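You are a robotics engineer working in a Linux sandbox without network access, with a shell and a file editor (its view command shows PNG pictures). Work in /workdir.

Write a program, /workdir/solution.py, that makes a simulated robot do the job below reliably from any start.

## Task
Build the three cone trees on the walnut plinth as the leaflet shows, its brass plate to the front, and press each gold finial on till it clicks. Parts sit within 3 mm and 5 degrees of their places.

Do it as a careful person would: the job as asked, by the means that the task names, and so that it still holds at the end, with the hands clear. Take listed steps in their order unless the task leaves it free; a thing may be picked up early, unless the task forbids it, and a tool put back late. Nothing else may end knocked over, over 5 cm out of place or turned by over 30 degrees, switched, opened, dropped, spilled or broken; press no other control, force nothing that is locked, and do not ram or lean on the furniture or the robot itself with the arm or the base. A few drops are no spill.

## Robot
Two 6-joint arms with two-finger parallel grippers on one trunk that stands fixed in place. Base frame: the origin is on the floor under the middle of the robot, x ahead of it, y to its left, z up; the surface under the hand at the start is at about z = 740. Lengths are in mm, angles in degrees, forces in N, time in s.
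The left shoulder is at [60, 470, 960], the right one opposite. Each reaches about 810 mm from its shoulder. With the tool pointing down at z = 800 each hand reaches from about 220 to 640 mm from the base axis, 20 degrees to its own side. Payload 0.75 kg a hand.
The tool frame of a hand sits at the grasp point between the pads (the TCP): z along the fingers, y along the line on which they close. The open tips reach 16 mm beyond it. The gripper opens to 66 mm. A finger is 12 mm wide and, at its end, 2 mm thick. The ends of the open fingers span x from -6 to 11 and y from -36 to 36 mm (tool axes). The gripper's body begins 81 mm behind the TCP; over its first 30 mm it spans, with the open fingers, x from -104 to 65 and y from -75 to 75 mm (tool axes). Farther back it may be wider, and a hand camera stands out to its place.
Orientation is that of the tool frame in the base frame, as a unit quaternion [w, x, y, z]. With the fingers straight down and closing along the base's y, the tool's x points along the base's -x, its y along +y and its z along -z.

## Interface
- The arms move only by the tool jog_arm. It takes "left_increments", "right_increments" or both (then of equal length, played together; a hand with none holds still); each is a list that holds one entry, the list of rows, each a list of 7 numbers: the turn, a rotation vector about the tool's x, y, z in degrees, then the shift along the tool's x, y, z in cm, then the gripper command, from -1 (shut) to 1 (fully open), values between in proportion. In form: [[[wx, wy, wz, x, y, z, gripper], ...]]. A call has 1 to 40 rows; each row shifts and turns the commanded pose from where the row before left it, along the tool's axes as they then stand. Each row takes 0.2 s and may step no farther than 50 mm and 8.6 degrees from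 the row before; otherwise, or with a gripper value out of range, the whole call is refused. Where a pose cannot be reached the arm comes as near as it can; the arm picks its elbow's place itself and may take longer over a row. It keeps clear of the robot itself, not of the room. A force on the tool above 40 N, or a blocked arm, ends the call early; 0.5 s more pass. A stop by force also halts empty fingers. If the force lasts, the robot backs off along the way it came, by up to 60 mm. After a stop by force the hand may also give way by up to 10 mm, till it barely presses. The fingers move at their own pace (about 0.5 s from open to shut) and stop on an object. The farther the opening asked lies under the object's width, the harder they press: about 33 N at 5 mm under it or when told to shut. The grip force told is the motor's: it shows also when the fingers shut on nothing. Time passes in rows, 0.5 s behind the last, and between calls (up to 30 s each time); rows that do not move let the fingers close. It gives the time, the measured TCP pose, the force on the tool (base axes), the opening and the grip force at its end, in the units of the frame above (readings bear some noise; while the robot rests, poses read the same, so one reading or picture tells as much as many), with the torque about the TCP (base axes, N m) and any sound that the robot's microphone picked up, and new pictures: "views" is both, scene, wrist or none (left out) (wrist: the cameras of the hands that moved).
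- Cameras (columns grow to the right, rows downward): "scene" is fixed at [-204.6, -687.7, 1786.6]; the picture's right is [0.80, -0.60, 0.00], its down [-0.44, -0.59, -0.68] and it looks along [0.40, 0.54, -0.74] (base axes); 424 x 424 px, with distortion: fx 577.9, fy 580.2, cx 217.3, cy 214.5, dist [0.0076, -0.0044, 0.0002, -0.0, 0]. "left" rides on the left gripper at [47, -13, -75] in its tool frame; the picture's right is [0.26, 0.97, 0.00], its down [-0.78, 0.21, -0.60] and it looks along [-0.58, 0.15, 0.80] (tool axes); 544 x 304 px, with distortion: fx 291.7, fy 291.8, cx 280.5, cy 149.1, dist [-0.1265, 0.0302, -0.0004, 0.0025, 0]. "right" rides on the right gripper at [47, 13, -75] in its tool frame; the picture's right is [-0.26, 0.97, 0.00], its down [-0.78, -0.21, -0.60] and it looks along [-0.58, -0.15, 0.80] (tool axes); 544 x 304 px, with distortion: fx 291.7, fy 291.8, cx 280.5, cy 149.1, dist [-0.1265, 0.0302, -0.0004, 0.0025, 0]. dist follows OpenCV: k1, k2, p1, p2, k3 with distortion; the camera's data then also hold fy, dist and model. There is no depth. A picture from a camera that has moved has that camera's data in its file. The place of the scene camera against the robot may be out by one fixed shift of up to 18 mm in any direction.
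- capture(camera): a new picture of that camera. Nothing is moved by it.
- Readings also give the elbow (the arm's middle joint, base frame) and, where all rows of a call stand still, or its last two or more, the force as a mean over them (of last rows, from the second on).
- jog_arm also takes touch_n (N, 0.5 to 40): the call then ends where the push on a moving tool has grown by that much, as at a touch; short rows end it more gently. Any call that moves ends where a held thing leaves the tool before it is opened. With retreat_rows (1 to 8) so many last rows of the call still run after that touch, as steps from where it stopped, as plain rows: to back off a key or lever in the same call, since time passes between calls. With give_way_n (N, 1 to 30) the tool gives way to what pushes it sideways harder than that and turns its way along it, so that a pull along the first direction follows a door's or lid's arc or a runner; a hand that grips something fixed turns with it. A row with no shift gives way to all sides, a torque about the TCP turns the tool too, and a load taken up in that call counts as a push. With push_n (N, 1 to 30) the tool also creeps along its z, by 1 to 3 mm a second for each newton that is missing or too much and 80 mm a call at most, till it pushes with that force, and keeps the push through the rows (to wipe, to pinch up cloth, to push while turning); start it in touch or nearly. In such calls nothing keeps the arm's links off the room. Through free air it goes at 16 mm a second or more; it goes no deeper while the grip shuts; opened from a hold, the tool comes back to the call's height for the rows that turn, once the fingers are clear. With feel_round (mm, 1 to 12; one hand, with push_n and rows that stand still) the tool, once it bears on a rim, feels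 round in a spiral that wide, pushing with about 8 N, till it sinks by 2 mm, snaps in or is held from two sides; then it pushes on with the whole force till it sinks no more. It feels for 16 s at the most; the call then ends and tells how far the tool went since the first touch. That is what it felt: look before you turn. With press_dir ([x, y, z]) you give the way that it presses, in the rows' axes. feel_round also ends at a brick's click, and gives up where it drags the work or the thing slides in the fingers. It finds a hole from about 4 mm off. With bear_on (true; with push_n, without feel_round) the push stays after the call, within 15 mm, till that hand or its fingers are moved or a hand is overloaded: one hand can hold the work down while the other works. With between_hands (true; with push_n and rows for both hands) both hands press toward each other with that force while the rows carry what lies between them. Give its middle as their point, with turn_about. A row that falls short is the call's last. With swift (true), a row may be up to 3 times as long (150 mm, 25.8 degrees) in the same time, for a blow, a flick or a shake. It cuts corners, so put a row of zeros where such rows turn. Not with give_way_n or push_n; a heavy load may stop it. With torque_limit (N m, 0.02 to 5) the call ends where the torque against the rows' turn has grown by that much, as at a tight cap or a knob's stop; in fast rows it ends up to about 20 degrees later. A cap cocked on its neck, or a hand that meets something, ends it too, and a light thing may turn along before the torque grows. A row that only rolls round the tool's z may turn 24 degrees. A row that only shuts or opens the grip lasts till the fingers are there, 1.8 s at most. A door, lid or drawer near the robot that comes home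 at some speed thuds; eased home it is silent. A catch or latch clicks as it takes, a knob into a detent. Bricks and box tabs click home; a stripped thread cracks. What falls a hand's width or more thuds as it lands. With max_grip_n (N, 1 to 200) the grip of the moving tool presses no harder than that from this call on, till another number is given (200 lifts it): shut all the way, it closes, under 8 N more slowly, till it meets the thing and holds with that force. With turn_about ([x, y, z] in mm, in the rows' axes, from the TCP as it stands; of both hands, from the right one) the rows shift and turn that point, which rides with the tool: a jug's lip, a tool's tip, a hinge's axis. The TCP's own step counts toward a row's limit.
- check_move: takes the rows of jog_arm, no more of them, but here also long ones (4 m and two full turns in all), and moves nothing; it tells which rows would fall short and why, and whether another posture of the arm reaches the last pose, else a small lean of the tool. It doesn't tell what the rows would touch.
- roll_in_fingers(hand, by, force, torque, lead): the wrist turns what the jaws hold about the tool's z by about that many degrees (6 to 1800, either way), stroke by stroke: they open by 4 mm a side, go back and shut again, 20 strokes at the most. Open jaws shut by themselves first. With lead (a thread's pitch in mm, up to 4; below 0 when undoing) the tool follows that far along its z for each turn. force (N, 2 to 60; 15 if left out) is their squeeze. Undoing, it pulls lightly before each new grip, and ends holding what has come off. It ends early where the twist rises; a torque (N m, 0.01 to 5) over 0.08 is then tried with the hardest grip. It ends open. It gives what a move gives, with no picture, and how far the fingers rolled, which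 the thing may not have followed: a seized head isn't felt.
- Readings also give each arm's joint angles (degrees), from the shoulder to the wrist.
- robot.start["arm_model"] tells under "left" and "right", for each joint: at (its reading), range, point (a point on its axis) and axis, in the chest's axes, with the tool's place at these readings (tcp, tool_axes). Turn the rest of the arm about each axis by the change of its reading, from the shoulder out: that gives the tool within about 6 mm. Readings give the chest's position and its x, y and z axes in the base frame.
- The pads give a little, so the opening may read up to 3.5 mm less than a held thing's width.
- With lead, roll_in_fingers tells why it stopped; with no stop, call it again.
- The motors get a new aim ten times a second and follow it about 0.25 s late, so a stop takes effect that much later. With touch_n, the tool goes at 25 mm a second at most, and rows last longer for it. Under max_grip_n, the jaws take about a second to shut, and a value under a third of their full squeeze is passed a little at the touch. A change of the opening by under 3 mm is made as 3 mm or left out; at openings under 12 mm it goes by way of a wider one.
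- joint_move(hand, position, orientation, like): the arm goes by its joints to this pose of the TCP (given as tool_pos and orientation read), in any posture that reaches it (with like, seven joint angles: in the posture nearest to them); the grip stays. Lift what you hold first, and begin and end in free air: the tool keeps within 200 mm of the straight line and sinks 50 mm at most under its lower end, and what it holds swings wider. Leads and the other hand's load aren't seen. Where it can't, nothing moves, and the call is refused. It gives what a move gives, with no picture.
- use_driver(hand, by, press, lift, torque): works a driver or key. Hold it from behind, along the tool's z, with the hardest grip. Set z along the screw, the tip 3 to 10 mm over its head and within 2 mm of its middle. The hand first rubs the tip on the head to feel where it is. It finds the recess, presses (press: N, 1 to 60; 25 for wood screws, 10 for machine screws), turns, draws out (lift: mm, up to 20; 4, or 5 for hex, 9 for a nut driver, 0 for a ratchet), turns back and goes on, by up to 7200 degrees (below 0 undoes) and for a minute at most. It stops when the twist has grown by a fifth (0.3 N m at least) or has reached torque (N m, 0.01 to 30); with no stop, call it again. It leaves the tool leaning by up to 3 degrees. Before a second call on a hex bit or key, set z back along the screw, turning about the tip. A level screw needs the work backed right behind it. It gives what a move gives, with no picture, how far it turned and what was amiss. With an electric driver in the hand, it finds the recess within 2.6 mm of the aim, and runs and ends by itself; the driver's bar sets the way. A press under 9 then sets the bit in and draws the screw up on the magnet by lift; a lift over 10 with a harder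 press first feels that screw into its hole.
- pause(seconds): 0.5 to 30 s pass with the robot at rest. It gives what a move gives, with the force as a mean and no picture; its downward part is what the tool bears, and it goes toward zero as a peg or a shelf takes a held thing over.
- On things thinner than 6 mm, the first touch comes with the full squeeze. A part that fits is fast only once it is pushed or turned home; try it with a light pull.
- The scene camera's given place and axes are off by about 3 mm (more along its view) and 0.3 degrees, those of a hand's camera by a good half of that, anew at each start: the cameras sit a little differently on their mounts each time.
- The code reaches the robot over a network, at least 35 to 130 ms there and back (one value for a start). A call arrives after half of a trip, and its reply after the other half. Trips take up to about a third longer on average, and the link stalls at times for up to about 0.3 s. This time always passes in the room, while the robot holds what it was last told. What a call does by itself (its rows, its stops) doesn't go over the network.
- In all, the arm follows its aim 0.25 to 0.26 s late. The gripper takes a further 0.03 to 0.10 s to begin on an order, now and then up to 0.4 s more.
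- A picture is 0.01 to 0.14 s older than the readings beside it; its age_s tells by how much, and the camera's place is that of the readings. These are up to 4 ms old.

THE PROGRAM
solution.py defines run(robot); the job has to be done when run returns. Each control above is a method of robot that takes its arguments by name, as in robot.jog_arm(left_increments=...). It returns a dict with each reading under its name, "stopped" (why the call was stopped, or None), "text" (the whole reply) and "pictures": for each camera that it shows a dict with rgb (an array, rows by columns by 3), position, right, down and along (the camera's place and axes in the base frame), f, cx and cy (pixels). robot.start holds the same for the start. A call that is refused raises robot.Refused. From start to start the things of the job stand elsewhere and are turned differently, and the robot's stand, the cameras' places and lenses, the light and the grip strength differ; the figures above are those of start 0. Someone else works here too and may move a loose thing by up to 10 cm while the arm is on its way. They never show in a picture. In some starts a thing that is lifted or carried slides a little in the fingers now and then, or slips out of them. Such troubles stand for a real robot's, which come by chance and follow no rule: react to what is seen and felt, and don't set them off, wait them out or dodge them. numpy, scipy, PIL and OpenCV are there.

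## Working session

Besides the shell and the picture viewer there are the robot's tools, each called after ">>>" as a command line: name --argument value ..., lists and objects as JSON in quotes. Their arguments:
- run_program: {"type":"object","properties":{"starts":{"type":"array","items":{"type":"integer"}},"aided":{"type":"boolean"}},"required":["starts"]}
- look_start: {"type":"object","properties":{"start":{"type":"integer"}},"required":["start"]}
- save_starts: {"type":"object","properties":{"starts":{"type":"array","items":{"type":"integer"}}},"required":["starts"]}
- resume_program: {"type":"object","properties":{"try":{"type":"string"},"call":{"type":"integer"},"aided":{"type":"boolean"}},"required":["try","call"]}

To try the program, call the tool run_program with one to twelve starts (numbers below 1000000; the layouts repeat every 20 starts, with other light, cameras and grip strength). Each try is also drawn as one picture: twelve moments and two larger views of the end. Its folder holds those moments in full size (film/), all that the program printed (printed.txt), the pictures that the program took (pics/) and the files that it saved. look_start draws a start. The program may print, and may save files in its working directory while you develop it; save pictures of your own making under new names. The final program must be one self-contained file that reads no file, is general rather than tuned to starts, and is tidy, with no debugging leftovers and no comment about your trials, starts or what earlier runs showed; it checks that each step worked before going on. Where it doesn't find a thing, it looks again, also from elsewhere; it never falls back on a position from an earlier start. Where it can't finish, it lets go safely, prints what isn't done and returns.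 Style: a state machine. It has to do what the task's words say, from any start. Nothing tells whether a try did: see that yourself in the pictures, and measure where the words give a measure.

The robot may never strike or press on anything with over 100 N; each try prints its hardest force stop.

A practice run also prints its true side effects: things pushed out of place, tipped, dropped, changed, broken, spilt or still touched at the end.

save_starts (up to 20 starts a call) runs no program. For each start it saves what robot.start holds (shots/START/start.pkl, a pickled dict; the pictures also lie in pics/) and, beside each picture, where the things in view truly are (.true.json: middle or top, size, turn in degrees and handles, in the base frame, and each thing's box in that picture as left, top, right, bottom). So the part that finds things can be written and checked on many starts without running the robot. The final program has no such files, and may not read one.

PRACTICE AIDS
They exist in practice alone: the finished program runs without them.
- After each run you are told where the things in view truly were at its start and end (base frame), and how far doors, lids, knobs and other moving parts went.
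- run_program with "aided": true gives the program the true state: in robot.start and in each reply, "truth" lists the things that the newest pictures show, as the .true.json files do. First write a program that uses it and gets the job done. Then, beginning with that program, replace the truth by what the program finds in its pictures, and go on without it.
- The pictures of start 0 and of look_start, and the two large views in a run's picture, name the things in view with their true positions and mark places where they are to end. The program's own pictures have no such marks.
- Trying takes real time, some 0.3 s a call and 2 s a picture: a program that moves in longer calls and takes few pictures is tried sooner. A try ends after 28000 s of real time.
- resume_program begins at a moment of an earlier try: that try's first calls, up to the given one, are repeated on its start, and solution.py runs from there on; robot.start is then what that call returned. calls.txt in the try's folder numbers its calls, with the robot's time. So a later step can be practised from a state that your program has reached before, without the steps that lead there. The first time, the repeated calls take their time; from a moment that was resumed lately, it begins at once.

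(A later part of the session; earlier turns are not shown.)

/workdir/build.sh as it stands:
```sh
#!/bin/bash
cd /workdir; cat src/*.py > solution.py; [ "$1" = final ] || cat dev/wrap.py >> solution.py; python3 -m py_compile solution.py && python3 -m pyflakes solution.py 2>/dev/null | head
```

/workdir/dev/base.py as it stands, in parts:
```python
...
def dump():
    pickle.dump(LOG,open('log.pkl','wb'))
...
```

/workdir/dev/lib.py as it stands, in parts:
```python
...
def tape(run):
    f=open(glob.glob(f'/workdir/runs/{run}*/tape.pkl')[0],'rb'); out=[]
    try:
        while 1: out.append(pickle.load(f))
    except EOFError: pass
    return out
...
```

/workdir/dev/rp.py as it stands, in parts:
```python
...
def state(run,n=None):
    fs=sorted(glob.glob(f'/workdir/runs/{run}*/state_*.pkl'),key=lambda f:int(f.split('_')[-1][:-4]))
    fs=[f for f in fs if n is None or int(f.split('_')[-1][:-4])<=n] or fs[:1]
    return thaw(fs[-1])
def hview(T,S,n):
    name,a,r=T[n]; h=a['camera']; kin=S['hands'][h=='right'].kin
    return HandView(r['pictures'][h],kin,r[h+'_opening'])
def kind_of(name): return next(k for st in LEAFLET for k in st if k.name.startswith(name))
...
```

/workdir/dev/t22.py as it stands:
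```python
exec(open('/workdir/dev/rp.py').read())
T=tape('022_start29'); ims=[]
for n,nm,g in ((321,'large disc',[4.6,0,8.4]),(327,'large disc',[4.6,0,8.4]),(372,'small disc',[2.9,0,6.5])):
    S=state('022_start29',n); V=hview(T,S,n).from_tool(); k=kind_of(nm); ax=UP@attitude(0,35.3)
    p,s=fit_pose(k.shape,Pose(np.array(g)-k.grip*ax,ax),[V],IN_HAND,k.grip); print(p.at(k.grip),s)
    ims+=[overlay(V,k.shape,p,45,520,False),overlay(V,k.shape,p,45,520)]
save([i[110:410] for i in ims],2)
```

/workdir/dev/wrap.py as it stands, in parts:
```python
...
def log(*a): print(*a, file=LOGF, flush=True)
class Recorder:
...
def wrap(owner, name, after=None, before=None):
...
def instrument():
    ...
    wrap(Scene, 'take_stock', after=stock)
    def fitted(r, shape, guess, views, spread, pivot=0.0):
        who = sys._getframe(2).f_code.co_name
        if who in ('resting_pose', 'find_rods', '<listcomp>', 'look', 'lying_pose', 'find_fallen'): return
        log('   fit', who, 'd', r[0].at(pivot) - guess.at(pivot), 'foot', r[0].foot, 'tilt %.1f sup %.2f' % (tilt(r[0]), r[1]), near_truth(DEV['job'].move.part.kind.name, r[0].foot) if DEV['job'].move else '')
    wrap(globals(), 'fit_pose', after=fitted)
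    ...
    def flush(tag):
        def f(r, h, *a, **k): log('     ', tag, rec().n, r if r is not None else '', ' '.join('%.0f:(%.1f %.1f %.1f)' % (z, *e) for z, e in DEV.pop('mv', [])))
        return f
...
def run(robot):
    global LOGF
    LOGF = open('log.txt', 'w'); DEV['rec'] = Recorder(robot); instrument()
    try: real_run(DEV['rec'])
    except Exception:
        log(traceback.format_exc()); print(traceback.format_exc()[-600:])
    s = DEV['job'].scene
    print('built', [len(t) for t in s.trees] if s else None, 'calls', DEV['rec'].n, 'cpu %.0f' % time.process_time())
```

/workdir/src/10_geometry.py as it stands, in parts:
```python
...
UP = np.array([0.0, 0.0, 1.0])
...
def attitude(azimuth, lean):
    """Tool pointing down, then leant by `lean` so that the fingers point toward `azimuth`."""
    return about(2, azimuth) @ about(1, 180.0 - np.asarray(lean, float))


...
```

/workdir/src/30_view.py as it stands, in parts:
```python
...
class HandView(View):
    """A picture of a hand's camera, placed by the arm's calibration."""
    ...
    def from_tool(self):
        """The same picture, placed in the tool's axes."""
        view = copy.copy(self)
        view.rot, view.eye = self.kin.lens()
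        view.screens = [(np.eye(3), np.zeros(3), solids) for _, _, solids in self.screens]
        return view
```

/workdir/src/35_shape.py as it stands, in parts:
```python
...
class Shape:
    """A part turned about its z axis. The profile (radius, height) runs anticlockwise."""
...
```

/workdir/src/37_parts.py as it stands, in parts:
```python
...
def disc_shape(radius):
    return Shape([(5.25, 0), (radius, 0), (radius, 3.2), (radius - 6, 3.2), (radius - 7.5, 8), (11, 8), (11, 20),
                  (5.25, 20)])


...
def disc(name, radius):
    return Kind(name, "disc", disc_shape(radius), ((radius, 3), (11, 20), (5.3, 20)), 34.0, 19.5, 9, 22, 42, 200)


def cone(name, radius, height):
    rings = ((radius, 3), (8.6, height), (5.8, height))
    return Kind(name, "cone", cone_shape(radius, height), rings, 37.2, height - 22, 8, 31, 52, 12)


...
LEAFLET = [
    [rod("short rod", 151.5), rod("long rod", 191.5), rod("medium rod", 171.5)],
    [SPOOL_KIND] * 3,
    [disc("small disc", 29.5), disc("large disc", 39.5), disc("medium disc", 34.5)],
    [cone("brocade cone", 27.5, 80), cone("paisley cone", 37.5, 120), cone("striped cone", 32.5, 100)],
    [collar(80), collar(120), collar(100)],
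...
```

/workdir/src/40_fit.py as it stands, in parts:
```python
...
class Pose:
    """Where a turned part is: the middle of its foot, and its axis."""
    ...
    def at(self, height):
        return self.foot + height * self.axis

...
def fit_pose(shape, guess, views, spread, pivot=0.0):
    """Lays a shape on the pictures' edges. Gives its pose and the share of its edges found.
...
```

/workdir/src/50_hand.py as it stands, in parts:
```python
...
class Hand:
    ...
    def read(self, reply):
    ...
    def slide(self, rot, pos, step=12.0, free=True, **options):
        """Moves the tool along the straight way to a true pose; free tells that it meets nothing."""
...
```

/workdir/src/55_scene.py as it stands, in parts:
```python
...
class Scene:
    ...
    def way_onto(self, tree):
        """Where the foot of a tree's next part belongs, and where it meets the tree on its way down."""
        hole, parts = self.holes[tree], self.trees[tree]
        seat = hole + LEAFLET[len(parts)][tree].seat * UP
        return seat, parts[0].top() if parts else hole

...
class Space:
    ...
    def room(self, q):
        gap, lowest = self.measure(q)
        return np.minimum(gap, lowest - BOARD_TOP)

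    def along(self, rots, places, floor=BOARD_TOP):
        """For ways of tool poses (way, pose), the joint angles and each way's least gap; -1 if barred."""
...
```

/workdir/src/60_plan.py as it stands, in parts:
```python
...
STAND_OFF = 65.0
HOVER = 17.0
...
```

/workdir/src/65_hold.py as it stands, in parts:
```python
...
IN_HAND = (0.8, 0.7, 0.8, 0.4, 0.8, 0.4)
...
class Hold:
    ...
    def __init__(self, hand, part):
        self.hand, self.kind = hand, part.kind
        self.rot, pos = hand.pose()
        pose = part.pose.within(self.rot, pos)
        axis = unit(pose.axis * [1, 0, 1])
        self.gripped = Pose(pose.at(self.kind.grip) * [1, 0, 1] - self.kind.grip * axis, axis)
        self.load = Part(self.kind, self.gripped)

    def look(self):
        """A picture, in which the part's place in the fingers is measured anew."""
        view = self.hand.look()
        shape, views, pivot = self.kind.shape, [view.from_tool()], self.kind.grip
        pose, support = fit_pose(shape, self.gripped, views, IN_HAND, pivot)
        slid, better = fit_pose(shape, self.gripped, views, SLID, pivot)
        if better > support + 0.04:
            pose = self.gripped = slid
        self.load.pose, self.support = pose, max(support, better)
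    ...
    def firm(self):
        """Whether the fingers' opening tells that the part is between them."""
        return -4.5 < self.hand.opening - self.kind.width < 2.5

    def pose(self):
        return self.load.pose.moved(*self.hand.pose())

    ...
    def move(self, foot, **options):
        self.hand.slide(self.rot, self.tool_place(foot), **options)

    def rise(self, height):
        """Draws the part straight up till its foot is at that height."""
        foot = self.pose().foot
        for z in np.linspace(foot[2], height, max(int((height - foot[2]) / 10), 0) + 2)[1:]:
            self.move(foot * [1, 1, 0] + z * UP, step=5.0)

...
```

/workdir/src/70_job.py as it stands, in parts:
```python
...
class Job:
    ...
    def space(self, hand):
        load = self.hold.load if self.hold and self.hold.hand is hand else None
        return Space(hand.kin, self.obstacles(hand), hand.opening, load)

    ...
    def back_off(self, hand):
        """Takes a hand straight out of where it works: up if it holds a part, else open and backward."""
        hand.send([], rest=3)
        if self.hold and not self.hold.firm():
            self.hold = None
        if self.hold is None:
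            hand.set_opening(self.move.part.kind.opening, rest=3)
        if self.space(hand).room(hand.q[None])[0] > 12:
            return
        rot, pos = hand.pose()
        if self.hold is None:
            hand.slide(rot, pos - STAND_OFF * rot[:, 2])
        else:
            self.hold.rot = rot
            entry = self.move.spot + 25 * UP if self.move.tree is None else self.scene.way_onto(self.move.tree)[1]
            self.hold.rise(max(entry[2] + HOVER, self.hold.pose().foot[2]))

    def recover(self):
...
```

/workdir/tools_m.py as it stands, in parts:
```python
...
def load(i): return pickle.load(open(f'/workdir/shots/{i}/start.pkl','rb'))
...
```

View /workdir/tmp/a.png

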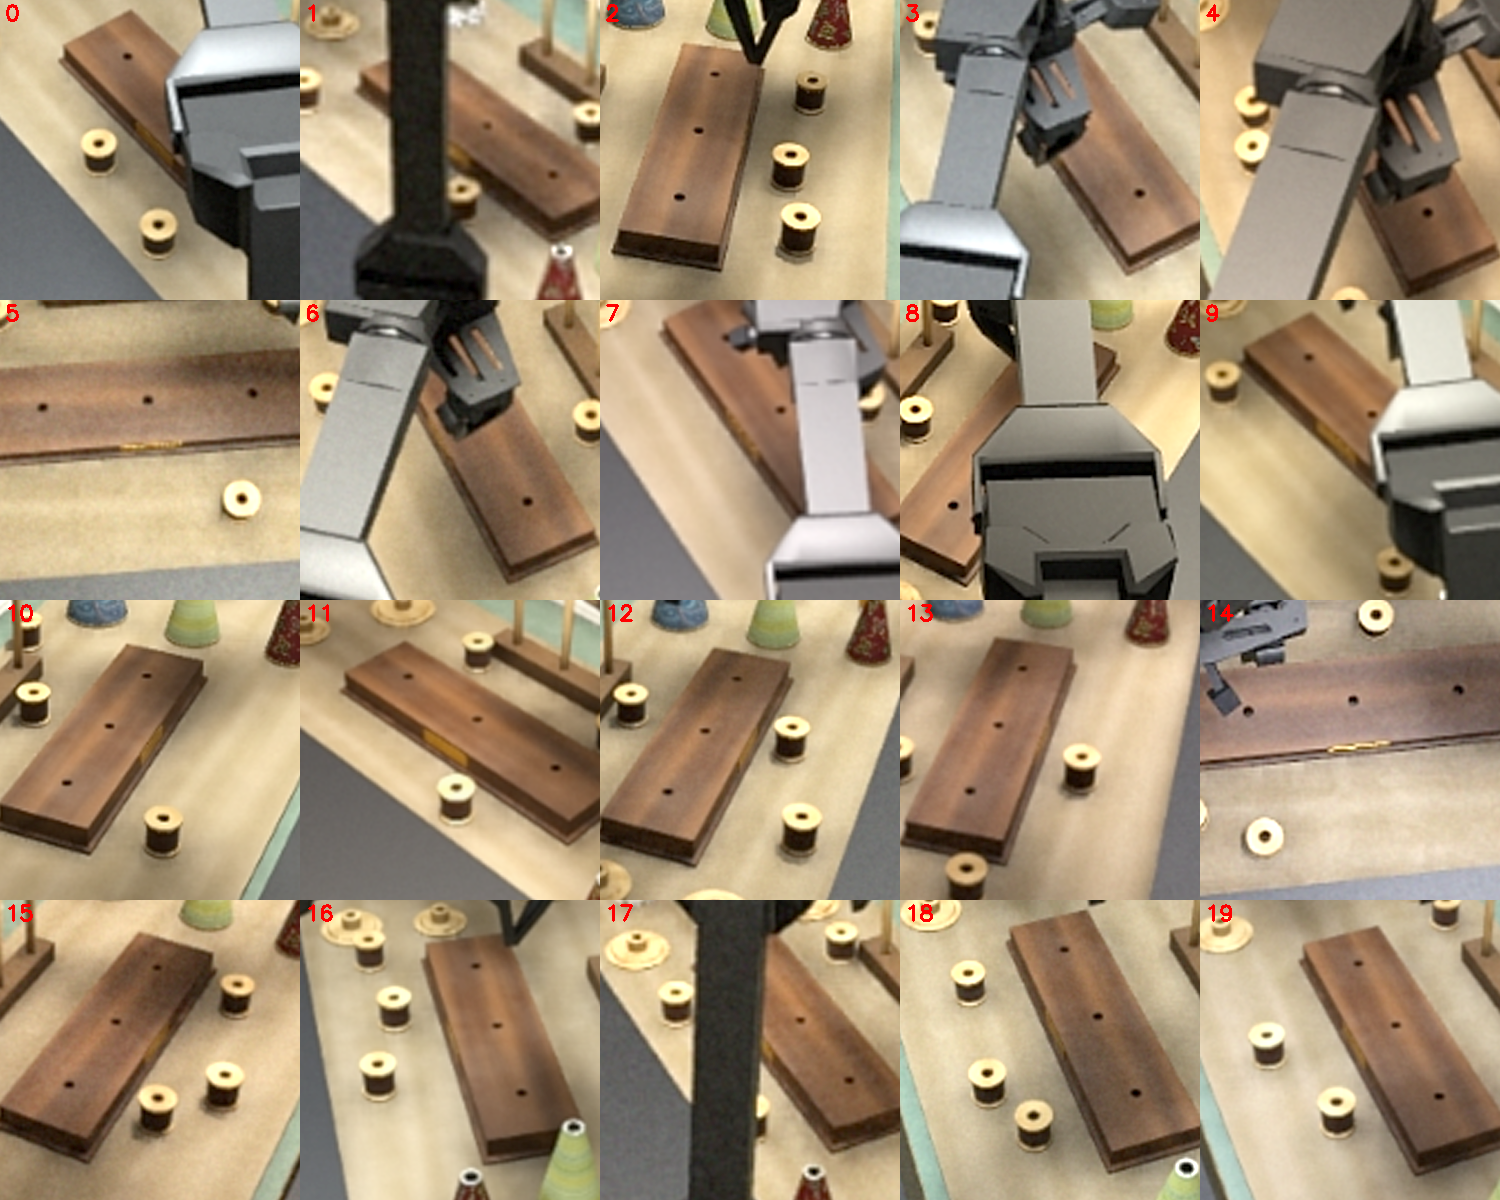

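```bash
cd /workdir && python3 - <<'E'
s=open('dev/rp.py').read()
s=s.replace("return HandView(r['pictures'][h],kin,r[h+'_opening'])","return HandView(r['pictures'][h],kin,next(x[2][h+'_opening'] for x in T[n:0:-1] if h+'_opening' in x[2]))")
open('dev/rp.py','w').write(s)
E
rm tmp/a.png; python3 dev/t22.py
```

```text
[4.19 0.98 9.15] 0.2648952802038738
[4.6  0.95 8.4 ] 0.290935231987261
[3.05 0.43 6.22] 0.4442276651840947
```

View /workdir/tmp/a.png

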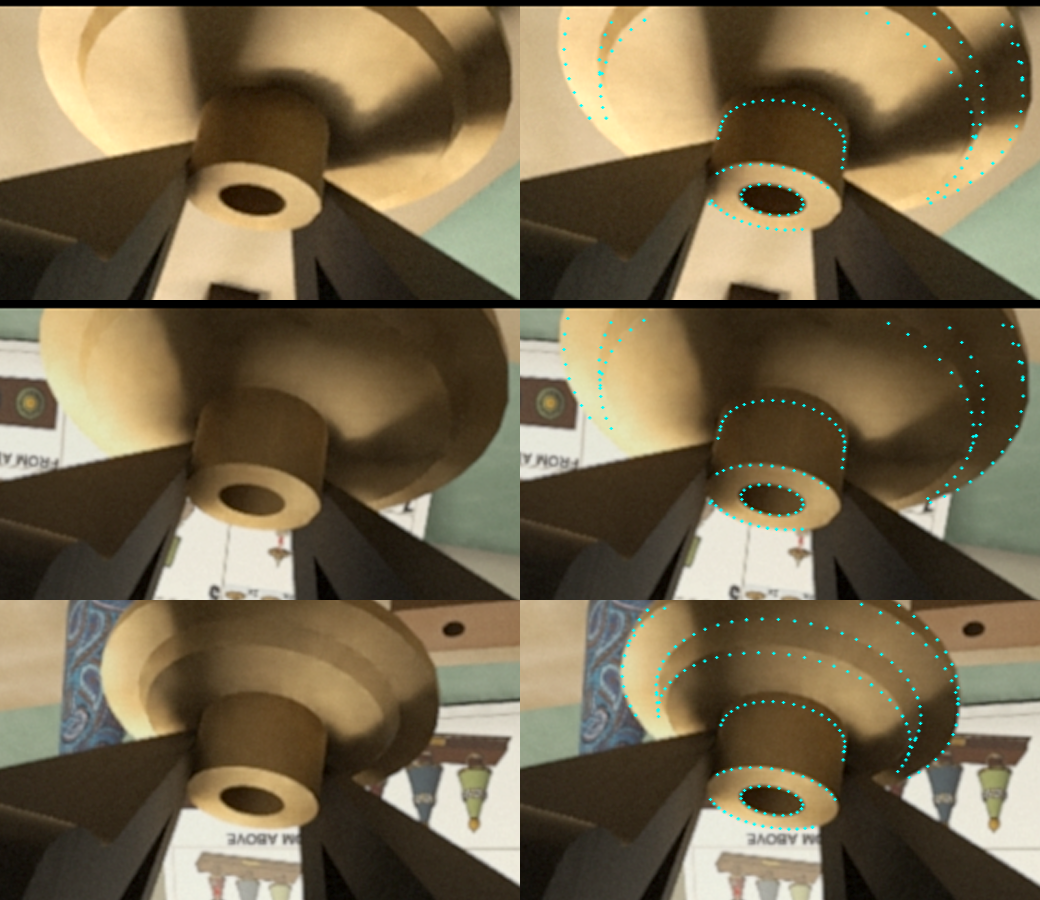

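```bash
cd /workdir && cat > dev/t23.py <<'E'
exec(open('/workdir/dev/rp.py').read())
T=tape('022_start29'); data=[]
for n,nm,g in ((321,'large disc',[4.6,0,8.4]),(323,'large disc',[4.6,0,8.4]),(327,'large disc',[4.6,0,8.4]),(366,'small disc',[2.9,0,6.5]),(370,'small disc',[2.9,0,6.5]),(372,'small disc',[2.9,0,6.5]),(418,'medium disc',[3.2,0,8.6]),(420,'medium disc',[3.2,0,8.6]),(424,'medium disc',[3.2,0,8.6])):
    S=state('022_start29',n); V=hview(T,S,n).from_tool(); k=kind_of(nm); ax=UP@attitude(0,35.3)
    data.append((k,V,Pose(np.array(g)-k.grip*ax,ax),IN_HAND))
for n,nm,f in ((315,'large disc',[511.4,408.1,746]),(360,'small disc',[397.8,349.2,746.3]),(409,'medium disc',[287.9,334.7,746]),(356,'large disc',[405.8,91,808]),(406,'small disc',[406.7,-11.8,808.2]),(452,'medium disc',[405.7,195,807.5])):
    S=state('022_start29',n); data.append((kind_of(nm),hview(T,S,n),Pose(f),(1,1,1,.3,.3,0)))
def shape(R,p):
    dr,t,a,b,h,hub,bore=p
    return Shape([(bore,0),(R+dr,0),(R+dr,t),(R-a,t),(R-b,h),(hub,h),(hub,20),(bore,20)])
def score(p,show=False):
    sh={R:shape(R,p) for R in (29.5,34.5,39.5)}; out=[fit_pose(sh[k.shape.radius],g,[V],sp,k.grip) for k,V,g,sp in data]
    if show:
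        for (k,*_),(q,s) in zip(data,out): print(k.name,q.at(k.grip),'%.2f'%s)
    return np.mean([s for _,s in out])
p=np.array([0,3.2,6,7.5,8,11,5.25]); best=score(p); print(best)
for st in (1,.5,.5,.25):
    for i in range(7):
        for sg in (1,-1):
            while 1:
                q=p.copy(); q[i]+=sg*st*(1 if i<5 else .4); s=score(q)
                if s>best+.001: best,p=s,q
                else: break
    print(p,best)
score(p,True)
E
time python3 dev/t23.py
```

```text
0.420992309409681
[ 0.    3.2   7.    6.5   8.   11.4   5.65] 0.4755723189142758
[-0.5   3.2   7.    6.5   8.   11.    5.65] 0.534543726870107
[-0.5   3.2   7.    7.    8.   11.    5.65] 0.5359791260325382
[-0.5   3.2   7.    6.75  8.   11.    5.55] 0.540261185641631
large disc [5.88 0.55 5.83] 0.53
large disc [5.86 0.57 5.88] 0.53
large disc [5.88 0.54 5.89] 0.56
small disc [3.99 0.15 4.25] 0.59
small disc [4.05 0.16 4.29] 0.60
small disc [4.05 0.14 4.33] 0.58
medium disc [4.28 0.28 6.59] 0.58
medium disc [4.27 0.29 6.61] 0.53
medium disc [4.23 0.3  6.68] 0.55
large disc [511.37 409.51 765.95] 0.55
small disc [398.35 350.27 766.86] 0.59
medium disc [288.77 335.53 766.5 ] 0.56
large disc [403.99  91.25 828.18] 0.50
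small disc [406.12 -11.38 828.41] 0.39
medium disc [405.81 196.38 827.83] 0.46
real	0m31.665s
user	0m52.278s
sys	0m6.027s
```

```bash
cd /workdir && python3 - <<'E'
import json,glob,collections
D=collections.defaultdict(collections.Counter)
for f in glob.glob('shots/*/pics/*.true.json'):
    d=json.load(open(f)); d=d if isinstance(d,list) else d.get('things',d)
    for t in d:
        if not t.get('tilt'): D[t['name']][tuple(t['size'])]+=1
for k,v in D.items(): print(k,v.most_common(3))
print(t)
E
```

```text
medium rod [((10.0, 10.0, 172.0), 60)]
wooden spool [((34.0, 34.0, 34.0), 171)]
medium disc [((69.0, 69.0, 20.0), 60)]
striped tree cone [((65.0, 65.0, 100.0), 60)]
daisy collar [((53.0, 53.0, 20.0), 171)]
long rod [((10.0, 10.0, 192.0), 57)]
large disc [((79.0, 79.0, 20.0), 60)]
paisley tree cone [((75.0, 75.0, 120.0), 60)]
short rod [((10.0, 10.0, 152.0), 60)]
small disc [((59.0, 59.0, 20.0), 57)]
brocade tree cone [((55.0, 55.0, 80.0), 60)]
gold finial [((23.0, 22.0, 30.0), 36)]
{'name': 'gold finial', 'centre': [483.0, -479.0, 757.0], 'size': [23.0, 22.0, 30.0], 'yaw': 51.0, 'tilt': 90, 'foot_top_z': [746.0, 768.0]}
```

```bash
cd /workdir && python3 - <<'E'
def sub(path, old, new):
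    s=open(path).read(); assert s.count(old)==1,(path,old[:40],s.count(old)); open(path,'w').write(s.replace(old,new))
sub('src/37_parts.py','''    return Shape([(5.25, 0), (radius, 0), (radius, 3.2), (radius - 6, 3.2), (radius - 7.5, 8), (11, 8), (11, 20),
                  (5.25, 20)])''','''    return Shape([(5.5, 0), (radius, 0), (radius, 3.2), (radius - 6.5, 3.2), (radius - 6.5, 8), (11, 8), (11, 20),
                  (5.5, 20)])''')
sub('src/37_parts.py','disc("small disc", 29.5), disc("large disc", 39.5), disc("medium disc", 34.5)','disc("small disc", 29), disc("large disc", 39), disc("medium disc", 34)')
sub('src/37_parts.py','height - 22, 8, 31, 52, 12)','height - 22, 8, 32.5, 52, 12)')
sub('src/65_hold.py','return -4.5 < self.hand.opening - self.kind.width < 2.5','return abs(self.hand.opening - self.kind.width) < 4.8')
sub('src/70_job.py','''        if self.space(hand).room(hand.q[None])[0] > 12:
            return
        rot, pos = hand.pose()
        if self.hold is None:
            hand.slide(rot, pos - STAND_OFF * rot[:, 2])
        else:
            self.hold.rot = rot
            entry = self.move.spot + 25 * UP if self.move.tree is None else self.scene.way_onto(self.move.tree)[1]
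            self.hold.rise(max(entry[2] + HOVER, self.hold.pose().foot[2]))
''','''        rot, pos = hand.pose()
        close = self.space(hand).room(hand.q[None])[0] < 12
        if close and self.hold:
            self.hold.rot = rot
            entry = self.move.spot + 25 * UP if self.move.tree is None else self.scene.way_onto(self.move.tree)[1]
            self.hold.rise(max(entry[2] + HOVER, self.hold.pose().foot[2]))
        elif close:
            hand.slide(rot, pos - STAND_OFF * rot[:, 2])
        rot, pos = hand.pose()
        shifts = np.array([up * UP - back * rot[:, 2] for up in (110, 70) for back in (0, 40, 80)])
        _, gap = self.space(hand).along(rot, pos + np.linspace(0.25, 1, 4)[:, None] * shifts[:, None])
        if pos[2] < 900 and gap.max() > 8:
            hand.slide(rot, pos + shifts[np.argmax(gap > 8)], step=20.0)
''')
sub('dev/wrap.py','''        log('   fit', who,''','''        record(who, r, shape, guess, views, spread, pivot)
        log('   fit', who,''')
sub('dev/wrap.py',"""        if who in ('resting_pose',""","""        if who == 'look': record(who, r, shape, guess, views, spread, pivot)
        if who in ('resting_pose',""")
sub('dev/wrap.py','''    def fitted(''','''    FITS = open('fits.pkl', 'wb')
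    wrap(HandView, '__init__', after=lambda r, v, *a: setattr(v, 'n', rec().n))
    def record(who, r, shape, guess, views, spread, pivot):
        name = next((k.name for st in LEAFLET for k in st if k.shape is shape), None) or next(k for k, v in globals().items() if v is shape)
        vs = [(v.n, v.rot, v.eye, [(a, b, [x.corners.astype('f4') for x in c]) for a, b, c in v.screens], v.tool) for v in views]
        pickle.dump(dict(who=who, name=name, n=rec().n, guess=(guess.foot, guess.axis), spread=spread, pivot=pivot, views=vs, pose=(r[0].foot, r[0].axis), support=r[1], truth=rec().truth), FITS); FITS.flush()
    def fitted(''')
sub('dev/wrap.py',"'cpu %.0f' % time.process_time())","'cpu %.0f' % time.process_time(), 'MB', __import__('resource').getrusage(0).ru_maxrss // 1024)")
sub('dev/wrap.py',"print(traceback.format_exc()[-600:])","print(traceback.format_exc()[-200:])")
E
./build.sh
```

```text
(no output)
```

>>> run_program --starts '[41,42,44,45,47,49]' --aided true

```text
start 41: the program ran to its end; ended at 1294 s after 947 calls; force stops 0; side effects: tr cone2 is still touched; tr bead2 is still touched; picture: runs/023_start41/film.png
truly, at the start (base frame, mm): medium rod middle [540.0, -180.0, 832.0], turned -90.0 degrees; wooden spool middle [300.0, 63.0, 763.0], turned 36.0 degrees; medium disc middle [290.0, 135.0, 756.0], turned -90.0 degrees; striped tree cone middle [396.0, -339.0, 796.0], turned 51.0 degrees; daisy collar middle [522.0, 321.0, 756.0], turned -114.0 degrees; long rod middle [540.0, -40.0, 842.0], turned -90.0 degrees; wooden spool middle [497.0, -162.0, 763.0], turned 142.0 degrees; large disc middle [547.0, 199.0, 756.0], turned 17.0 degrees; paisley tree cone middle [525.0, -365.0, 806.0], turned -20.0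 degrees; daisy collar middle [351.0, 335.0, 756.0], turned 63.0 degrees; short rod middle [540.0, -110.0, 822.0], turned -90.0 degrees; wooden spool middle [314.0, -187.0, 763.0], turned 26.0 degrees; small disc middle [410.0, 175.0, 756.0], turned 44.0 degrees; brocade tree cone middle [290.0, -365.0, 786.0], turned 50.0 degrees; daisy collar middle [540.0, 107.0, 756.0], turned -8.0 degrees; gold finial middle [483.0, -479.0, 757.0], turned 51.0 degrees
truly, at the end (base frame, mm): medium disc middle [402.0, -4.0, 818.0], turned -127.0 degrees; striped tree cone middle [401.0, -2.0, 861.0], turned 108.0 degrees; daisy collar middle [401.0, -2.0, 863.0], turned -114.0 degrees; large disc middle [405.0, -110.0, 818.0], turned 96.0 degrees; paisley tree cone middle [403.0, -108.0, 871.0], turned 10.0 degrees; daisy collar middle [403.0, -108.0, 882.0], turned 134.0 degrees; short rod middle [405.0, -215.0, 828.0], turned -123.0 degrees; wooden spool middle [403.0, -5.0, 791.0], turned 96.0 degrees; small disc middle [406.0, -215.0, 818.0], turned -44.0 degrees; brocade tree cone middle [404.0, -215.0, 851.0], turned 70.0 degrees; daisy collar middle [538.0, 87.0, 756.0], turned -1.0 degrees; gold finial middle [483.0, -479.0, 757.0], turned 51.0 degrees; gold finial middle [407.0, -464.0, 757.0], turned -63.0 degrees; gold finial middle [404.0, -216.0, 909.0], turned -17.0 degrees; walnut plinth middle [404.0, -110.0, 760.0], turned -89.0 degrees; cone board middle [405.0, -110.0, 755.0], turned -90.0 degrees
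trouble: a move was refused: row 12 steps farther than a row can; nothing moved
trouble: a move was refused: row 14 steps farther than a row can; nothing moved
trouble: the fingers missed the small disc
trouble: the left arm stopped early: stopped in row 3 (left hand): the held thing left the tool; the commanded pose is now the measured one
trouble: the collar is not in its place
trouble: the finial did not click
trouble: a move was refused: row 1 steps farther than a row can; nothing moved
trouble: a move was refused: row 1 steps farther than a row can; nothing moved
trouble: a move was refused: row 1 steps farther than a row can; nothing moved
trouble: a move was refused: row 1 steps farther than a row can; nothing moved
trouble: a move was refused: row 1 steps farther than a row can; nothing moved
trouble: a move was refused: row 1 steps farther than a row can; nothing moved
trouble: a move was refused: row 1 steps farther than a row can; nothing moved
trouble: a move was refused: row 1 steps farther than a row can; nothing moved
trouble: a move was refused: row 1 steps farther than a row can; nothing moved
trouble: a move was refused: row 1 steps farther than a row can; nothing moved
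built [5, 5, 5] calls 935 cpu 82 MB 391

start 42: the program ran to its end; ended at 1095 s after 834 calls; force stops 0; side effects: tr collar0 is still touched; picture: runs/023_start42/film.png
truly, at the start (base frame, mm): medium rod middle [540.0, -130.0, 832.0], turned -90.0 degrees; wooden spool middle [295.0, 52.0, 763.0], turned 178.0 degrees; medium disc middle [290.0, 185.0, 756.0], turned -90.0 degrees; striped tree cone middle [405.0, -315.0, 796.0], turned -90.0 degrees; daisy collar middle [511.0, 363.0, 756.0], turned -4.0 degrees; long rod middle [540.0, 10.0, 842.0], turned -90.0 degrees; wooden spool middle [302.0, -169.0, 763.0], turned -150.0 degrees; large disc middle [538.0, 167.0, 756.0], turned -123.0 degrees; paisley tree cone middle [525.0, -315.0, 806.0], turned -20.0 degrees; daisy collar middle [417.0, 343.0, 756.0], turned 151.0 degrees; short rod middle [540.0, -60.0, 822.0], turned -90.0 degrees; wooden spool middle [312.0, -35.0, 763.0], turned 20.0 degrees; small disc middle [571.0, 276.0, 756.0], turned -112.0 degrees; brocade tree cone middle [290.0, -315.0, 786.0], turned 50.0 degrees; daisy collar middle [330.0, 322.0, 756.0], turned 78.0 degrees; gold finial middle [476.0, -415.0, 757.0], turned 108.0 degrees
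truly, at the end (base frame, mm): wooden spool middle [406.0, -165.0, 791.0], turned -173.0 degrees; medium disc middle [404.0, 43.0, 818.0], turned -166.0 degrees; striped tree cone middle [404.0, 41.0, 861.0], turned -130.0 degrees; daisy collar middle [351.0, -104.0, 943.0], turned -132.0 degrees; long rod middle [404.0, -62.0, 848.0], turned -101.0 degrees; wooden spool middle [405.0, 43.0, 791.0], turned -97.0 degrees; paisley tree cone middle [402.0, -66.0, 874.0], turned -10.0 degrees; short rod middle [406.0, -166.0, 828.0], turned -33.0 degrees; small disc middle [406.0, -165.0, 818.0], turned -92.0 degrees; brocade tree cone middle [404.0, -166.0, 851.0], turned 9.0 degrees; gold finial middle [476.0, -414.0, 757.0], turned 108.0 degrees; gold finial middle [405.0, -430.0, 761.0], turned -90.0 degrees; gold finial middle [303.0, -428.0, 757.0], turned 11.0 degrees; walnut plinth middle [406.0, -61.0, 760.0], turned -90.0 degrees; cone board middle [405.0, -60.0, 755.0], turned -90.0 degrees; cone tree leaflet middle [742.0, -4.0, 873.0], turned -94.0 degrees
trouble: no room to put the spool in its place
trouble: no room to put the spool in its place
trouble: no room to put the spool in its place
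trouble: a move was refused: row 6 steps farther than a row can; nothing moved
trouble: a move was refused: row 6 steps farther than a row can; nothing moved
trouble: a move was refused: row 9 steps farther than a row can; nothing moved
trouble: a move was refused: row 5 steps farther than a row can; nothing moved
trouble: a move was refused: row 6 steps farther than a row can; nothing moved
trouble: a move was refused: row 6 steps farther than a row can; nothing moved
trouble: a move was refused: row 8 steps farther than a row can; nothing moved
trouble: a move was refused: row 8 steps farther than a row can; nothing moved
trouble: a move was refused: row 8 steps farther than a row can; nothing moved
trouble: a move was refused: row 8 steps farther than a row can; nothing moved
trouble: a move was refused: row 8 steps farther than a row can; nothing moved
trouble: a move was refused: row 8 steps farther than a row can; nothing moved
trouble: a move was refused: row 8 steps farther than a row can; nothing moved
built [4, 4, 4] calls 821 cpu 77 MB 389

start 44: the program ran to its end; ended at 1642 s after 1145 calls; force stops 1, the hardest at 200 N; side effects: tr bead1 is still touched; picture: runs/023_start44/film.png
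truly, at the start (base frame, mm): medium rod middle [540.0, -30.0, 832.0], turned -90.0 degrees; wooden spool middle [298.0, 120.0, 763.0], turned -2.0 degrees; medium disc middle [290.0, 285.0, 756.0], turned -90.0 degrees; striped tree cone middle [405.0, -215.0, 796.0], turned -90.0 degrees; daisy collar middle [513.0, 451.0, 756.0], turned 31.0 degrees; long rod middle [540.0, 110.0, 842.0], turned -90.0 degrees; wooden spool middle [280.0, 70.0, 763.0], turned -90.0 degrees; large disc middle [567.0, 291.0, 756.0], turned 47.0 degrees; paisley tree cone middle [543.0, -242.0, 806.0], turned 84.0 degrees; daisy collar middle [422.0, 427.0, 756.0], turned 89.0 degrees; short rod middle [540.0, 40.0, 822.0], turned -90.0 degrees; wooden spool middle [301.0, -122.0, 763.0], turned -45.0 degrees; small disc middle [406.0, 326.0, 756.0], turned -5.0 degrees; brocade tree cone middle [290.0, -215.0, 786.0], turned 50.0 degrees; daisy collar middle [305.0, 410.0, 756.0], turned -90.0 degrees; gold finial middle [495.0, -330.0, 761.0], turned -90.0 degrees
truly, at the end (base frame, mm): medium rod middle [417.0, 161.0, 838.0], turned -173.0 degrees; wooden spool middle [404.0, -49.0, 791.0], turned 3.0 degrees; medium disc middle [418.0, 161.0, 818.0], turned -12.0 degrees; striped tree cone middle [493.0, 140.0, 781.0], turned -43.0 degrees; daisy collar middle [265.0, -67.0, 768.0], turned -22.0 degrees; long rod middle [267.0, -152.0, 758.0], turned -1.0 degrees; large disc middle [406.0, 38.0, 807.0], turned -109.0 degrees; paisley tree cone middle [259.0, -38.0, 770.0], turned -29.0 degrees; daisy collar middle [406.0, -49.0, 843.0], turned 91.0 degrees; wooden spool middle [418.0, 161.0, 791.0], turned 31.0 degrees; small disc middle [405.0, -49.0, 818.0], turned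 96.0 degrees; brocade tree cone middle [406.0, -49.0, 851.0], turned 33.0 degrees; daisy collar middle [628.0, 77.0, 750.0], turned -50.0 degrees; gold finial middle [265.0, -252.0, 757.0], turned -1.0 degrees; gold finial middle [392.0, 119.0, 968.0], turned 150.0 degrees; gold finial middle [405.0, -49.0, 908.0], turned -118.0 degrees
trouble: a move was refused: row 10 steps farther than a row can; nothing moved
trouble: no room to put the spool in its place
trouble: no room to put the spool in its place
trouble: no room to put the spool in its place
trouble: a move was refused: row 6 steps farther than a row can; nothing moved
trouble: the striped cone did not go all the way down
trouble: a move was refused: row 9 steps farther than a row can; nothing moved
trouble: a finial was not found
trouble: a move was refused: row 5 steps farther than a row can; nothing moved
trouble: a move was refused: row 6 steps farther than a row can; nothing moved
trouble: the tree was not seen
trouble: the finial is no longer where it was
trouble: the right arm stopped early: stopped in row 1 (right hand): the force on the tool passed its limit at 200 N (the readings are from after the stop); the commanded pose is now the measured one
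trouble: a move was refused: row 9 steps farther than a row can; nothing moved
trouble: a move was refused: row 9 steps farther than a row can; nothing moved
trouble: a move was refused: row 9 steps farther than a row can; nothing moved
built [6, 6, 5] calls 1137 cpu 95 MB 391

start 45: the program ran to its end; ended at 1413 s after 913 calls; force stops 0; side effects: none; picture: runs/023_start45/film.png
truly, at the start (base frame, mm): medium rod middle [490.0, -30.0, 832.0], turned -90.0 degrees; wooden spool middle [462.0, -107.0, 763.0], turned -128.0 degrees; medium disc middle [240.0, 285.0, 756.0], turned -90.0 degrees; striped tree cone middle [355.0, -215.0, 796.0], turned -90.0 degrees; daisy collar middle [523.0, 427.0, 756.0], turned -9.0 degrees; long rod middle [490.0, 110.0, 842.0], turned -90.0 degrees; wooden spool middle [468.0, 190.0, 763.0], turned -71.0 degrees; large disc middle [480.0, 309.0, 756.0], turned 28.0 degrees; paisley tree cone middle [485.0, -243.0, 806.0], turned -136.0 degrees; daisy collar middle [372.0, 473.0, 756.0], turned -124.0 degrees; short rod middle [490.0, 40.0, 822.0], turned -90.0 degrees; wooden spool middle [248.0, -41.0, 763.0], turned 17.0 degrees; small disc middle [371.0, 324.0, 756.0], turned -120.0 degrees; brocade tree cone middle [268.0, -223.0, 786.0], turned -124.0 degrees; daisy collar middle [265.0, 412.0, 756.0], turned -102.0 degrees; gold finial middle [445.0, -330.0, 761.0], turned -90.0 degrees
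truly, at the end (base frame, mm): medium rod middle [356.0, 146.0, 838.0], turned -101.0 degrees; wooden spool middle [355.0, 39.0, 791.0], turned -127.0 degrees; medium disc middle [356.0, 146.0, 818.0], turned 89.0 degrees; striped tree cone middle [355.0, -215.0, 796.0], turned -90.0 degrees; daisy collar middle [523.0, 427.0, 756.0], turned -9.0 degrees; long rod middle [354.0, 38.0, 848.0], turned -102.0 degrees; wooden spool middle [355.0, -66.0, 791.0], turned 23.0 degrees; large disc middle [355.0, 38.0, 818.0], turned -61.0 degrees; paisley tree cone middle [354.0, 37.0, 871.0], turned -136.0 degrees; daisy collar middle [372.0, 473.0, 756.0], turned -124.0 degrees; short rod middle [355.0, -66.0, 828.0], turned -123.0 degrees; wooden spool middle [355.0, 145.0, 791.0], turned 136.0 degrees; small disc middle [355.0, -66.0, 818.0], turned 138.0 degrees; brocade tree cone middle [242.0, -210.0, 764.0], turned 126.0 degrees; daisy collar middle [265.0, 412.0, 756.0], turned -102.0 degrees; gold finial middle [445.0, -330.0, 761.0], turned -90.0 degrees
trouble: a move was refused: row 10 steps farther than a row can; nothing moved
trouble: a move was refused: row 6 steps farther than a row can; nothing moved
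trouble: the spool did not go all the way down
trouble: a move was refused: row 7 steps farther than a row can; nothing moved
trouble: a move was refused: row 12 steps farther than a row can; nothing moved
trouble: a disc was not found
trouble: a move was refused: row 9 steps farther than a row can; nothing moved
trouble: a move was refused: row 6 steps farther than a row can; nothing moved
trouble: the right arm stopped early: stopped in row 11 (right hand): the held thing left the tool; the commanded pose is now the measured one
trouble: a cone was not found
trouble: a cone was not found
trouble: a cone was not found
trouble: a cone was not found
built [3, 4, 3] calls 907 cpu 122 MB 331

start 47: the program ran to its end; ended at 1732 s after 1193 calls; force stops 0; side effects: none; picture: runs/023_start47/film.png
truly, at the start (base frame, mm): medium rod middle [490.0, 20.0, 832.0], turned -90.0 degrees; wooden spool middle [557.0, 168.0, 760.0], turned -27.0 degrees; medium disc middle [270.0, 322.0, 756.0], turned 79.0 degrees; striped tree cone middle [355.0, -165.0, 796.0], turned -90.0 degrees; daisy collar middle [378.0, 545.0, 755.0], turned -165.0 degrees; long rod middle [490.0, 160.0, 842.0], turned -90.0 degrees; wooden spool middle [554.0, 96.0, 761.0], turned -54.0 degrees; large disc middle [502.0, 327.0, 756.0], turned -106.0 degrees; paisley tree cone middle [475.0, -165.0, 806.0], turned -20.0 degrees; daisy collar middle [494.0, 434.0, 756.0], turned 91.0 degrees; short rod middle [490.0, 90.0, 822.0], turned -90.0 degrees; wooden spool middle [437.0, 59.0, 763.0], turned 1.0 degrees; small disc middle [377.0, 365.0, 756.0], turned -161.0 degrees; brocade tree cone middle [265.0, -161.0, 786.0], turned 126.0 degrees; daisy collar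 middle [255.0, 460.0, 756.0], turned -90.0 degrees; gold finial middle [432.0, -293.0, 757.0], turned 51.0 degrees
truly, at the end (base frame, mm): wooden spool middle [357.0, 194.0, 791.0], turned 13.0 degrees; medium disc middle [356.0, 194.0, 818.0], turned 31.0 degrees; striped tree cone middle [355.0, 194.0, 861.0], turned -38.0 degrees; daisy collar middle [355.0, 194.0, 863.0], turned 77.0 degrees; long rod middle [357.0, 88.0, 848.0], turned -122.0 degrees; large disc middle [358.0, 87.0, 818.0], turned 179.0 degrees; paisley tree cone middle [357.0, 87.0, 871.0], turned 30.0 degrees; daisy collar middle [354.0, -17.0, 843.0], turned 50.0 degrees; short rod middle [356.0, -17.0, 828.0], turned -125.0 degrees; wooden spool middle [356.0, -17.0, 791.0], turned 118.0 degrees; small disc middle [356.0, -16.0, 818.0], turned 91.0 degrees; brocade tree cone middle [354.0, -17.0, 851.0], turned 128.0 degrees; daisy collar middle [257.0, 461.0, 756.0], turned -90.0 degrees; gold finial middle [432.0, -292.0, 757.0], turned 51.0 degrees; gold finial middle [355.0, -280.0, 761.0], turned -90.0 degrees
trouble: a move was refused: row 7 steps farther than a row can; nothing moved
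trouble: the collar is not in its place
trouble: a collar was not found
trouble: a collar was not found
trouble: a collar was not found
trouble: a collar was not found
trouble: a collar was not found
trouble: a collar was not found
trouble: a collar was not found
trouble: a collar was not found
trouble: a collar was not found
trouble: a collar was not found
trouble: a collar was not found
built [5, 4, 4] calls 1192 cpu 151 MB 391

start 49: the program ran to its end; ended at 1649 s after 1123 calls; force stops 0; side effects: none; picture: runs/023_start49/film.png
truly, at the start (base frame, mm): medium rod middle [540.0, 20.0, 832.0], turned -90.0 degrees; wooden spool middle [317.0, 225.0, 763.0], turned 140.0 degrees; medium disc middle [290.0, 335.0, 756.0], turned -90.0 degrees; striped tree cone middle [385.0, -176.0, 796.0], turned -1.0 degrees; daisy collar middle [554.0, 523.0, 756.0], turned -172.0 degrees; long rod middle [540.0, 160.0, 842.0], turned -90.0 degrees; wooden spool middle [544.0, 247.0, 763.0], turned 28.0 degrees; large disc middle [512.0, 408.0, 756.0], turned 12.0 degrees; paisley tree cone middle [525.0, -165.0, 806.0], turned -20.0 degrees; daisy collar middle [374.0, 436.0, 756.0], turned -179.0 degrees; short rod middle [540.0, 90.0, 822.0], turned -90.0 degrees; wooden spool middle [301.0, -76.0, 763.0], turned 168.0 degrees; small disc middle [399.0, 349.0, 756.0], turned -157.0 degrees; brocade tree cone middle [290.0, -165.0, 786.0], turned 50.0 degrees; daisy collar middle [451.0, 527.0, 756.0], turned 172.0 degrees; gold finial middle [495.0, -280.0, 761.0], turned -90.0 degrees
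truly, at the end (base frame, mm): wooden spool middle [404.0, -14.0, 791.0], turned 65.0 degrees; medium disc middle [404.0, 197.0, 818.0], turned -57.0 degrees; striped tree cone middle [402.0, 198.0, 861.0], turned -69.0 degrees; daisy collar middle [402.0, 198.0, 863.0], turned 169.0 degrees; wooden spool middle [404.0, 90.0, 791.0], turned 175.0 degrees; large disc middle [405.0, 89.0, 818.0], turned 104.0 degrees; paisley tree cone middle [406.0, 89.0, 871.0], turned 100.0 degrees; daisy collar middle [374.0, 436.0, 756.0], turned -179.0 degrees; wooden spool middle [404.0, 196.0, 791.0], turned 153.0 degrees; small disc middle [404.0, -13.0, 818.0], turned -62.0 degrees; brocade tree cone middle [404.0, -13.0, 851.0], turned 50.0 degrees; daisy collar middle [451.0, 527.0, 756.0], turned 172.0 degrees; gold finial middle [495.0, -280.0, 761.0], turned -90.0 degrees; gold finial middle [405.0, -280.0, 761.0], turned -90.0 degrees; gold finial middle [315.0, -280.0, 761.0], turned -90.0 degrees
trouble: a move was refused: row 11 steps farther than a row can; nothing moved
trouble: a move was refused: row 10 steps farther than a row can; nothing moved
trouble: a move was refused: row 6 steps farther than a row can; nothing moved
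trouble: the collar is not in its place
trouble: a collar was not found
trouble: a collar was not found
trouble: a collar was not found
trouble: a collar was not found
trouble: a collar was not found
trouble: a collar was not found
trouble: a collar was not found
trouble: a collar was not found
trouble: a collar was not found
built [4, 4, 4] calls 1120 cpu 151 MB 390
```

```bash
cd /workdir
grep -n "TROUBLE\|==\|!!" runs/023_start44/log.txt | cut -c1-170 | tail -42
```

```text
4:   == left long rod [534.8 114.6 746.1] tilt 0 -> 1 None lean 35 q [ 30.5  43.5  79.1  38.1  34.1 -67.5]
28:   == left short rod [536.1  44.3 746.1] tilt 0 -> 0 None lean 35 q [ 38.8  50.4  68.9  24.2  28.  -40. ]
39:   TROUBLE 100 a move was refused: row 10 steps farther than a row can; nothing moved
58:   == left medium rod [536.3 -25.6 746.1] tilt 0 -> 2 None lean 35 q [46.2 60.2 48.9  3.5 34.  -6.8]
81:   == right spool [293.3 122.6 746.2] tilt 0 -> 0 None lean 35 q [ 64.5  51.8  68.7  26.5  30.6 -46.6]
106:   == left spool [ 297.9 -118.9  746.3] tilt 0 -> 2 None lean 35 q [ 64.2  51.7  68.6  28.6  29.1 -47.8]
131:   == right spool [275.7  72.7 746.6] tilt 0 -> 1 None lean 35 q [ 61.8  44.6  83.6  41.5  30.8 -72.4]
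141:   TROUBLE 271 no room to put the spool in its place
146:   TROUBLE 274 no room to put the spool in its place
189:   TROUBLE 323 no room to put the spool in its place
198:   == right spool [278.5  73.4 747.1] tilt 0 -> 1 None lean 35 q [ 61.6  44.9  82.5  40.2  31.6 -71.1]
221:   == left large disc [560.8 295.9 746.3] tilt 0 -> 1 None lean 35 q [   7.5   48.2   78.3   41.6   55.1 -107.9]
246:   == left small disc [399.4 329.6 746.6] tilt 0 -> 0 None lean 35 q [   6.6   34.2  108.3   36.4   57.6 -139.3]
273:   == left medium disc [283.9 287.4 746.6] tilt 0 -> 2 None lean 35 q [  21.9   28.7  120.6   30.5   56.6 -151.7]
297:   == right paisley cone [ 540.6 -237.1  745.9] tilt 0 -> 1 None lean 35 q [ 18.2  30.   96.1  39.3  34.5 -72.6]
320:   == right brocade cone [ 287.7 -212.   746.2] tilt 0 -> 0 None lean 10 q [ 46.2  13.3 127.4   7.6  31.4 -41.9]
342:   == right striped cone [ 402.5 -211.   745.9] tilt 0 -> 2 None lean 45 q [  19.5   37.6   92.    39.7   75.4 -130.5]
357:   TROUBLE 627 a move was refused: row 6 steps farther than a row can; nothing moved
371:   TROUBLE 640 the striped cone did not go all the way down
427:   == left collar [505.9 454.3 746. ] tilt 0 -> 1 None lean 25 q [ -7.2  33.5 106.6  39.6  35.  -99.8]
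439:   TROUBLE 730 a move was refused: row 9 steps farther than a row can; nothing moved
457:   == left collar [415.1 431.4 745.9] tilt 0 -> 0 None lean 25 q [  -6.5   26.3  122.1   41.7   36.4 -122.4]
480:   == left collar [297.6 413.9 745.7] tilt 0 -> 2 None lean 35 q [  -5.    26.8  128.2   28.    53.2 -158.3]
502:   TROUBLE 823 a finial was not found
535:   == right finial [ 493.3 -325.7  746.3] tilt 0 -> 1 None lean 25 q [  9.8  33.6 106.2  37.2  34.2 -92.2]
555:      !! 905 None ['heard: snap']
560:   == right finial [ 313.5 -326.9  746.5] tilt 0 -> 0 None lean 10 q [ 24.   17.  135.7  18.2  26.7 -94.5]
586:      !! 940 None ['heard: snap']
591:   == right finial [ 397.  -314.9  757.3] tilt 90 -> 2 None lean 45 q [  3.   29.  137.9 101.9  39.9  19. ]
602:   TROUBLE 955 a move was refused: row 5 steps farther than a row can; nothing moved
607:   TROUBLE 957 a move was refused: row 6 steps farther than a row can; nothing moved
655:   TROUBLE 1010 the tree was not seen
664:   == right finial [ 397.4 -315.8  754.4] tilt 0 -> 2 None lean 45 q [   6.4   41.3   99.2   34.2   72.9 -145. ]
667:   TROUBLE 1024 the finial is no longer where it was
698:   == right finial [ 396.9 -315.5  746. ] tilt 0 -> 2 None lean 45 q [   6.5   42.4   99.1   34.5   72.1 -145.7]
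733:      !! 1121 stopped in row 1 (right hand): the force on the tool passed its limit at 200 N (the readings are from after the stop); the commanded pose is now the mea
734:   TROUBLE 1121 the right arm stopped early: stopped in row 1 (right hand): the force on the tool passed its limit at 200 N (the readings are from after the stop); th
737:   TROUBLE 1135 a move was refused: row 9 steps farther than a row can; nothing moved
740:   TROUBLE 1136 a move was refused: row 9 steps farther than a row can; nothing moved
743:   TROUBLE 1137 a move was refused: row 9 steps farther than a row can; nothing moved
```

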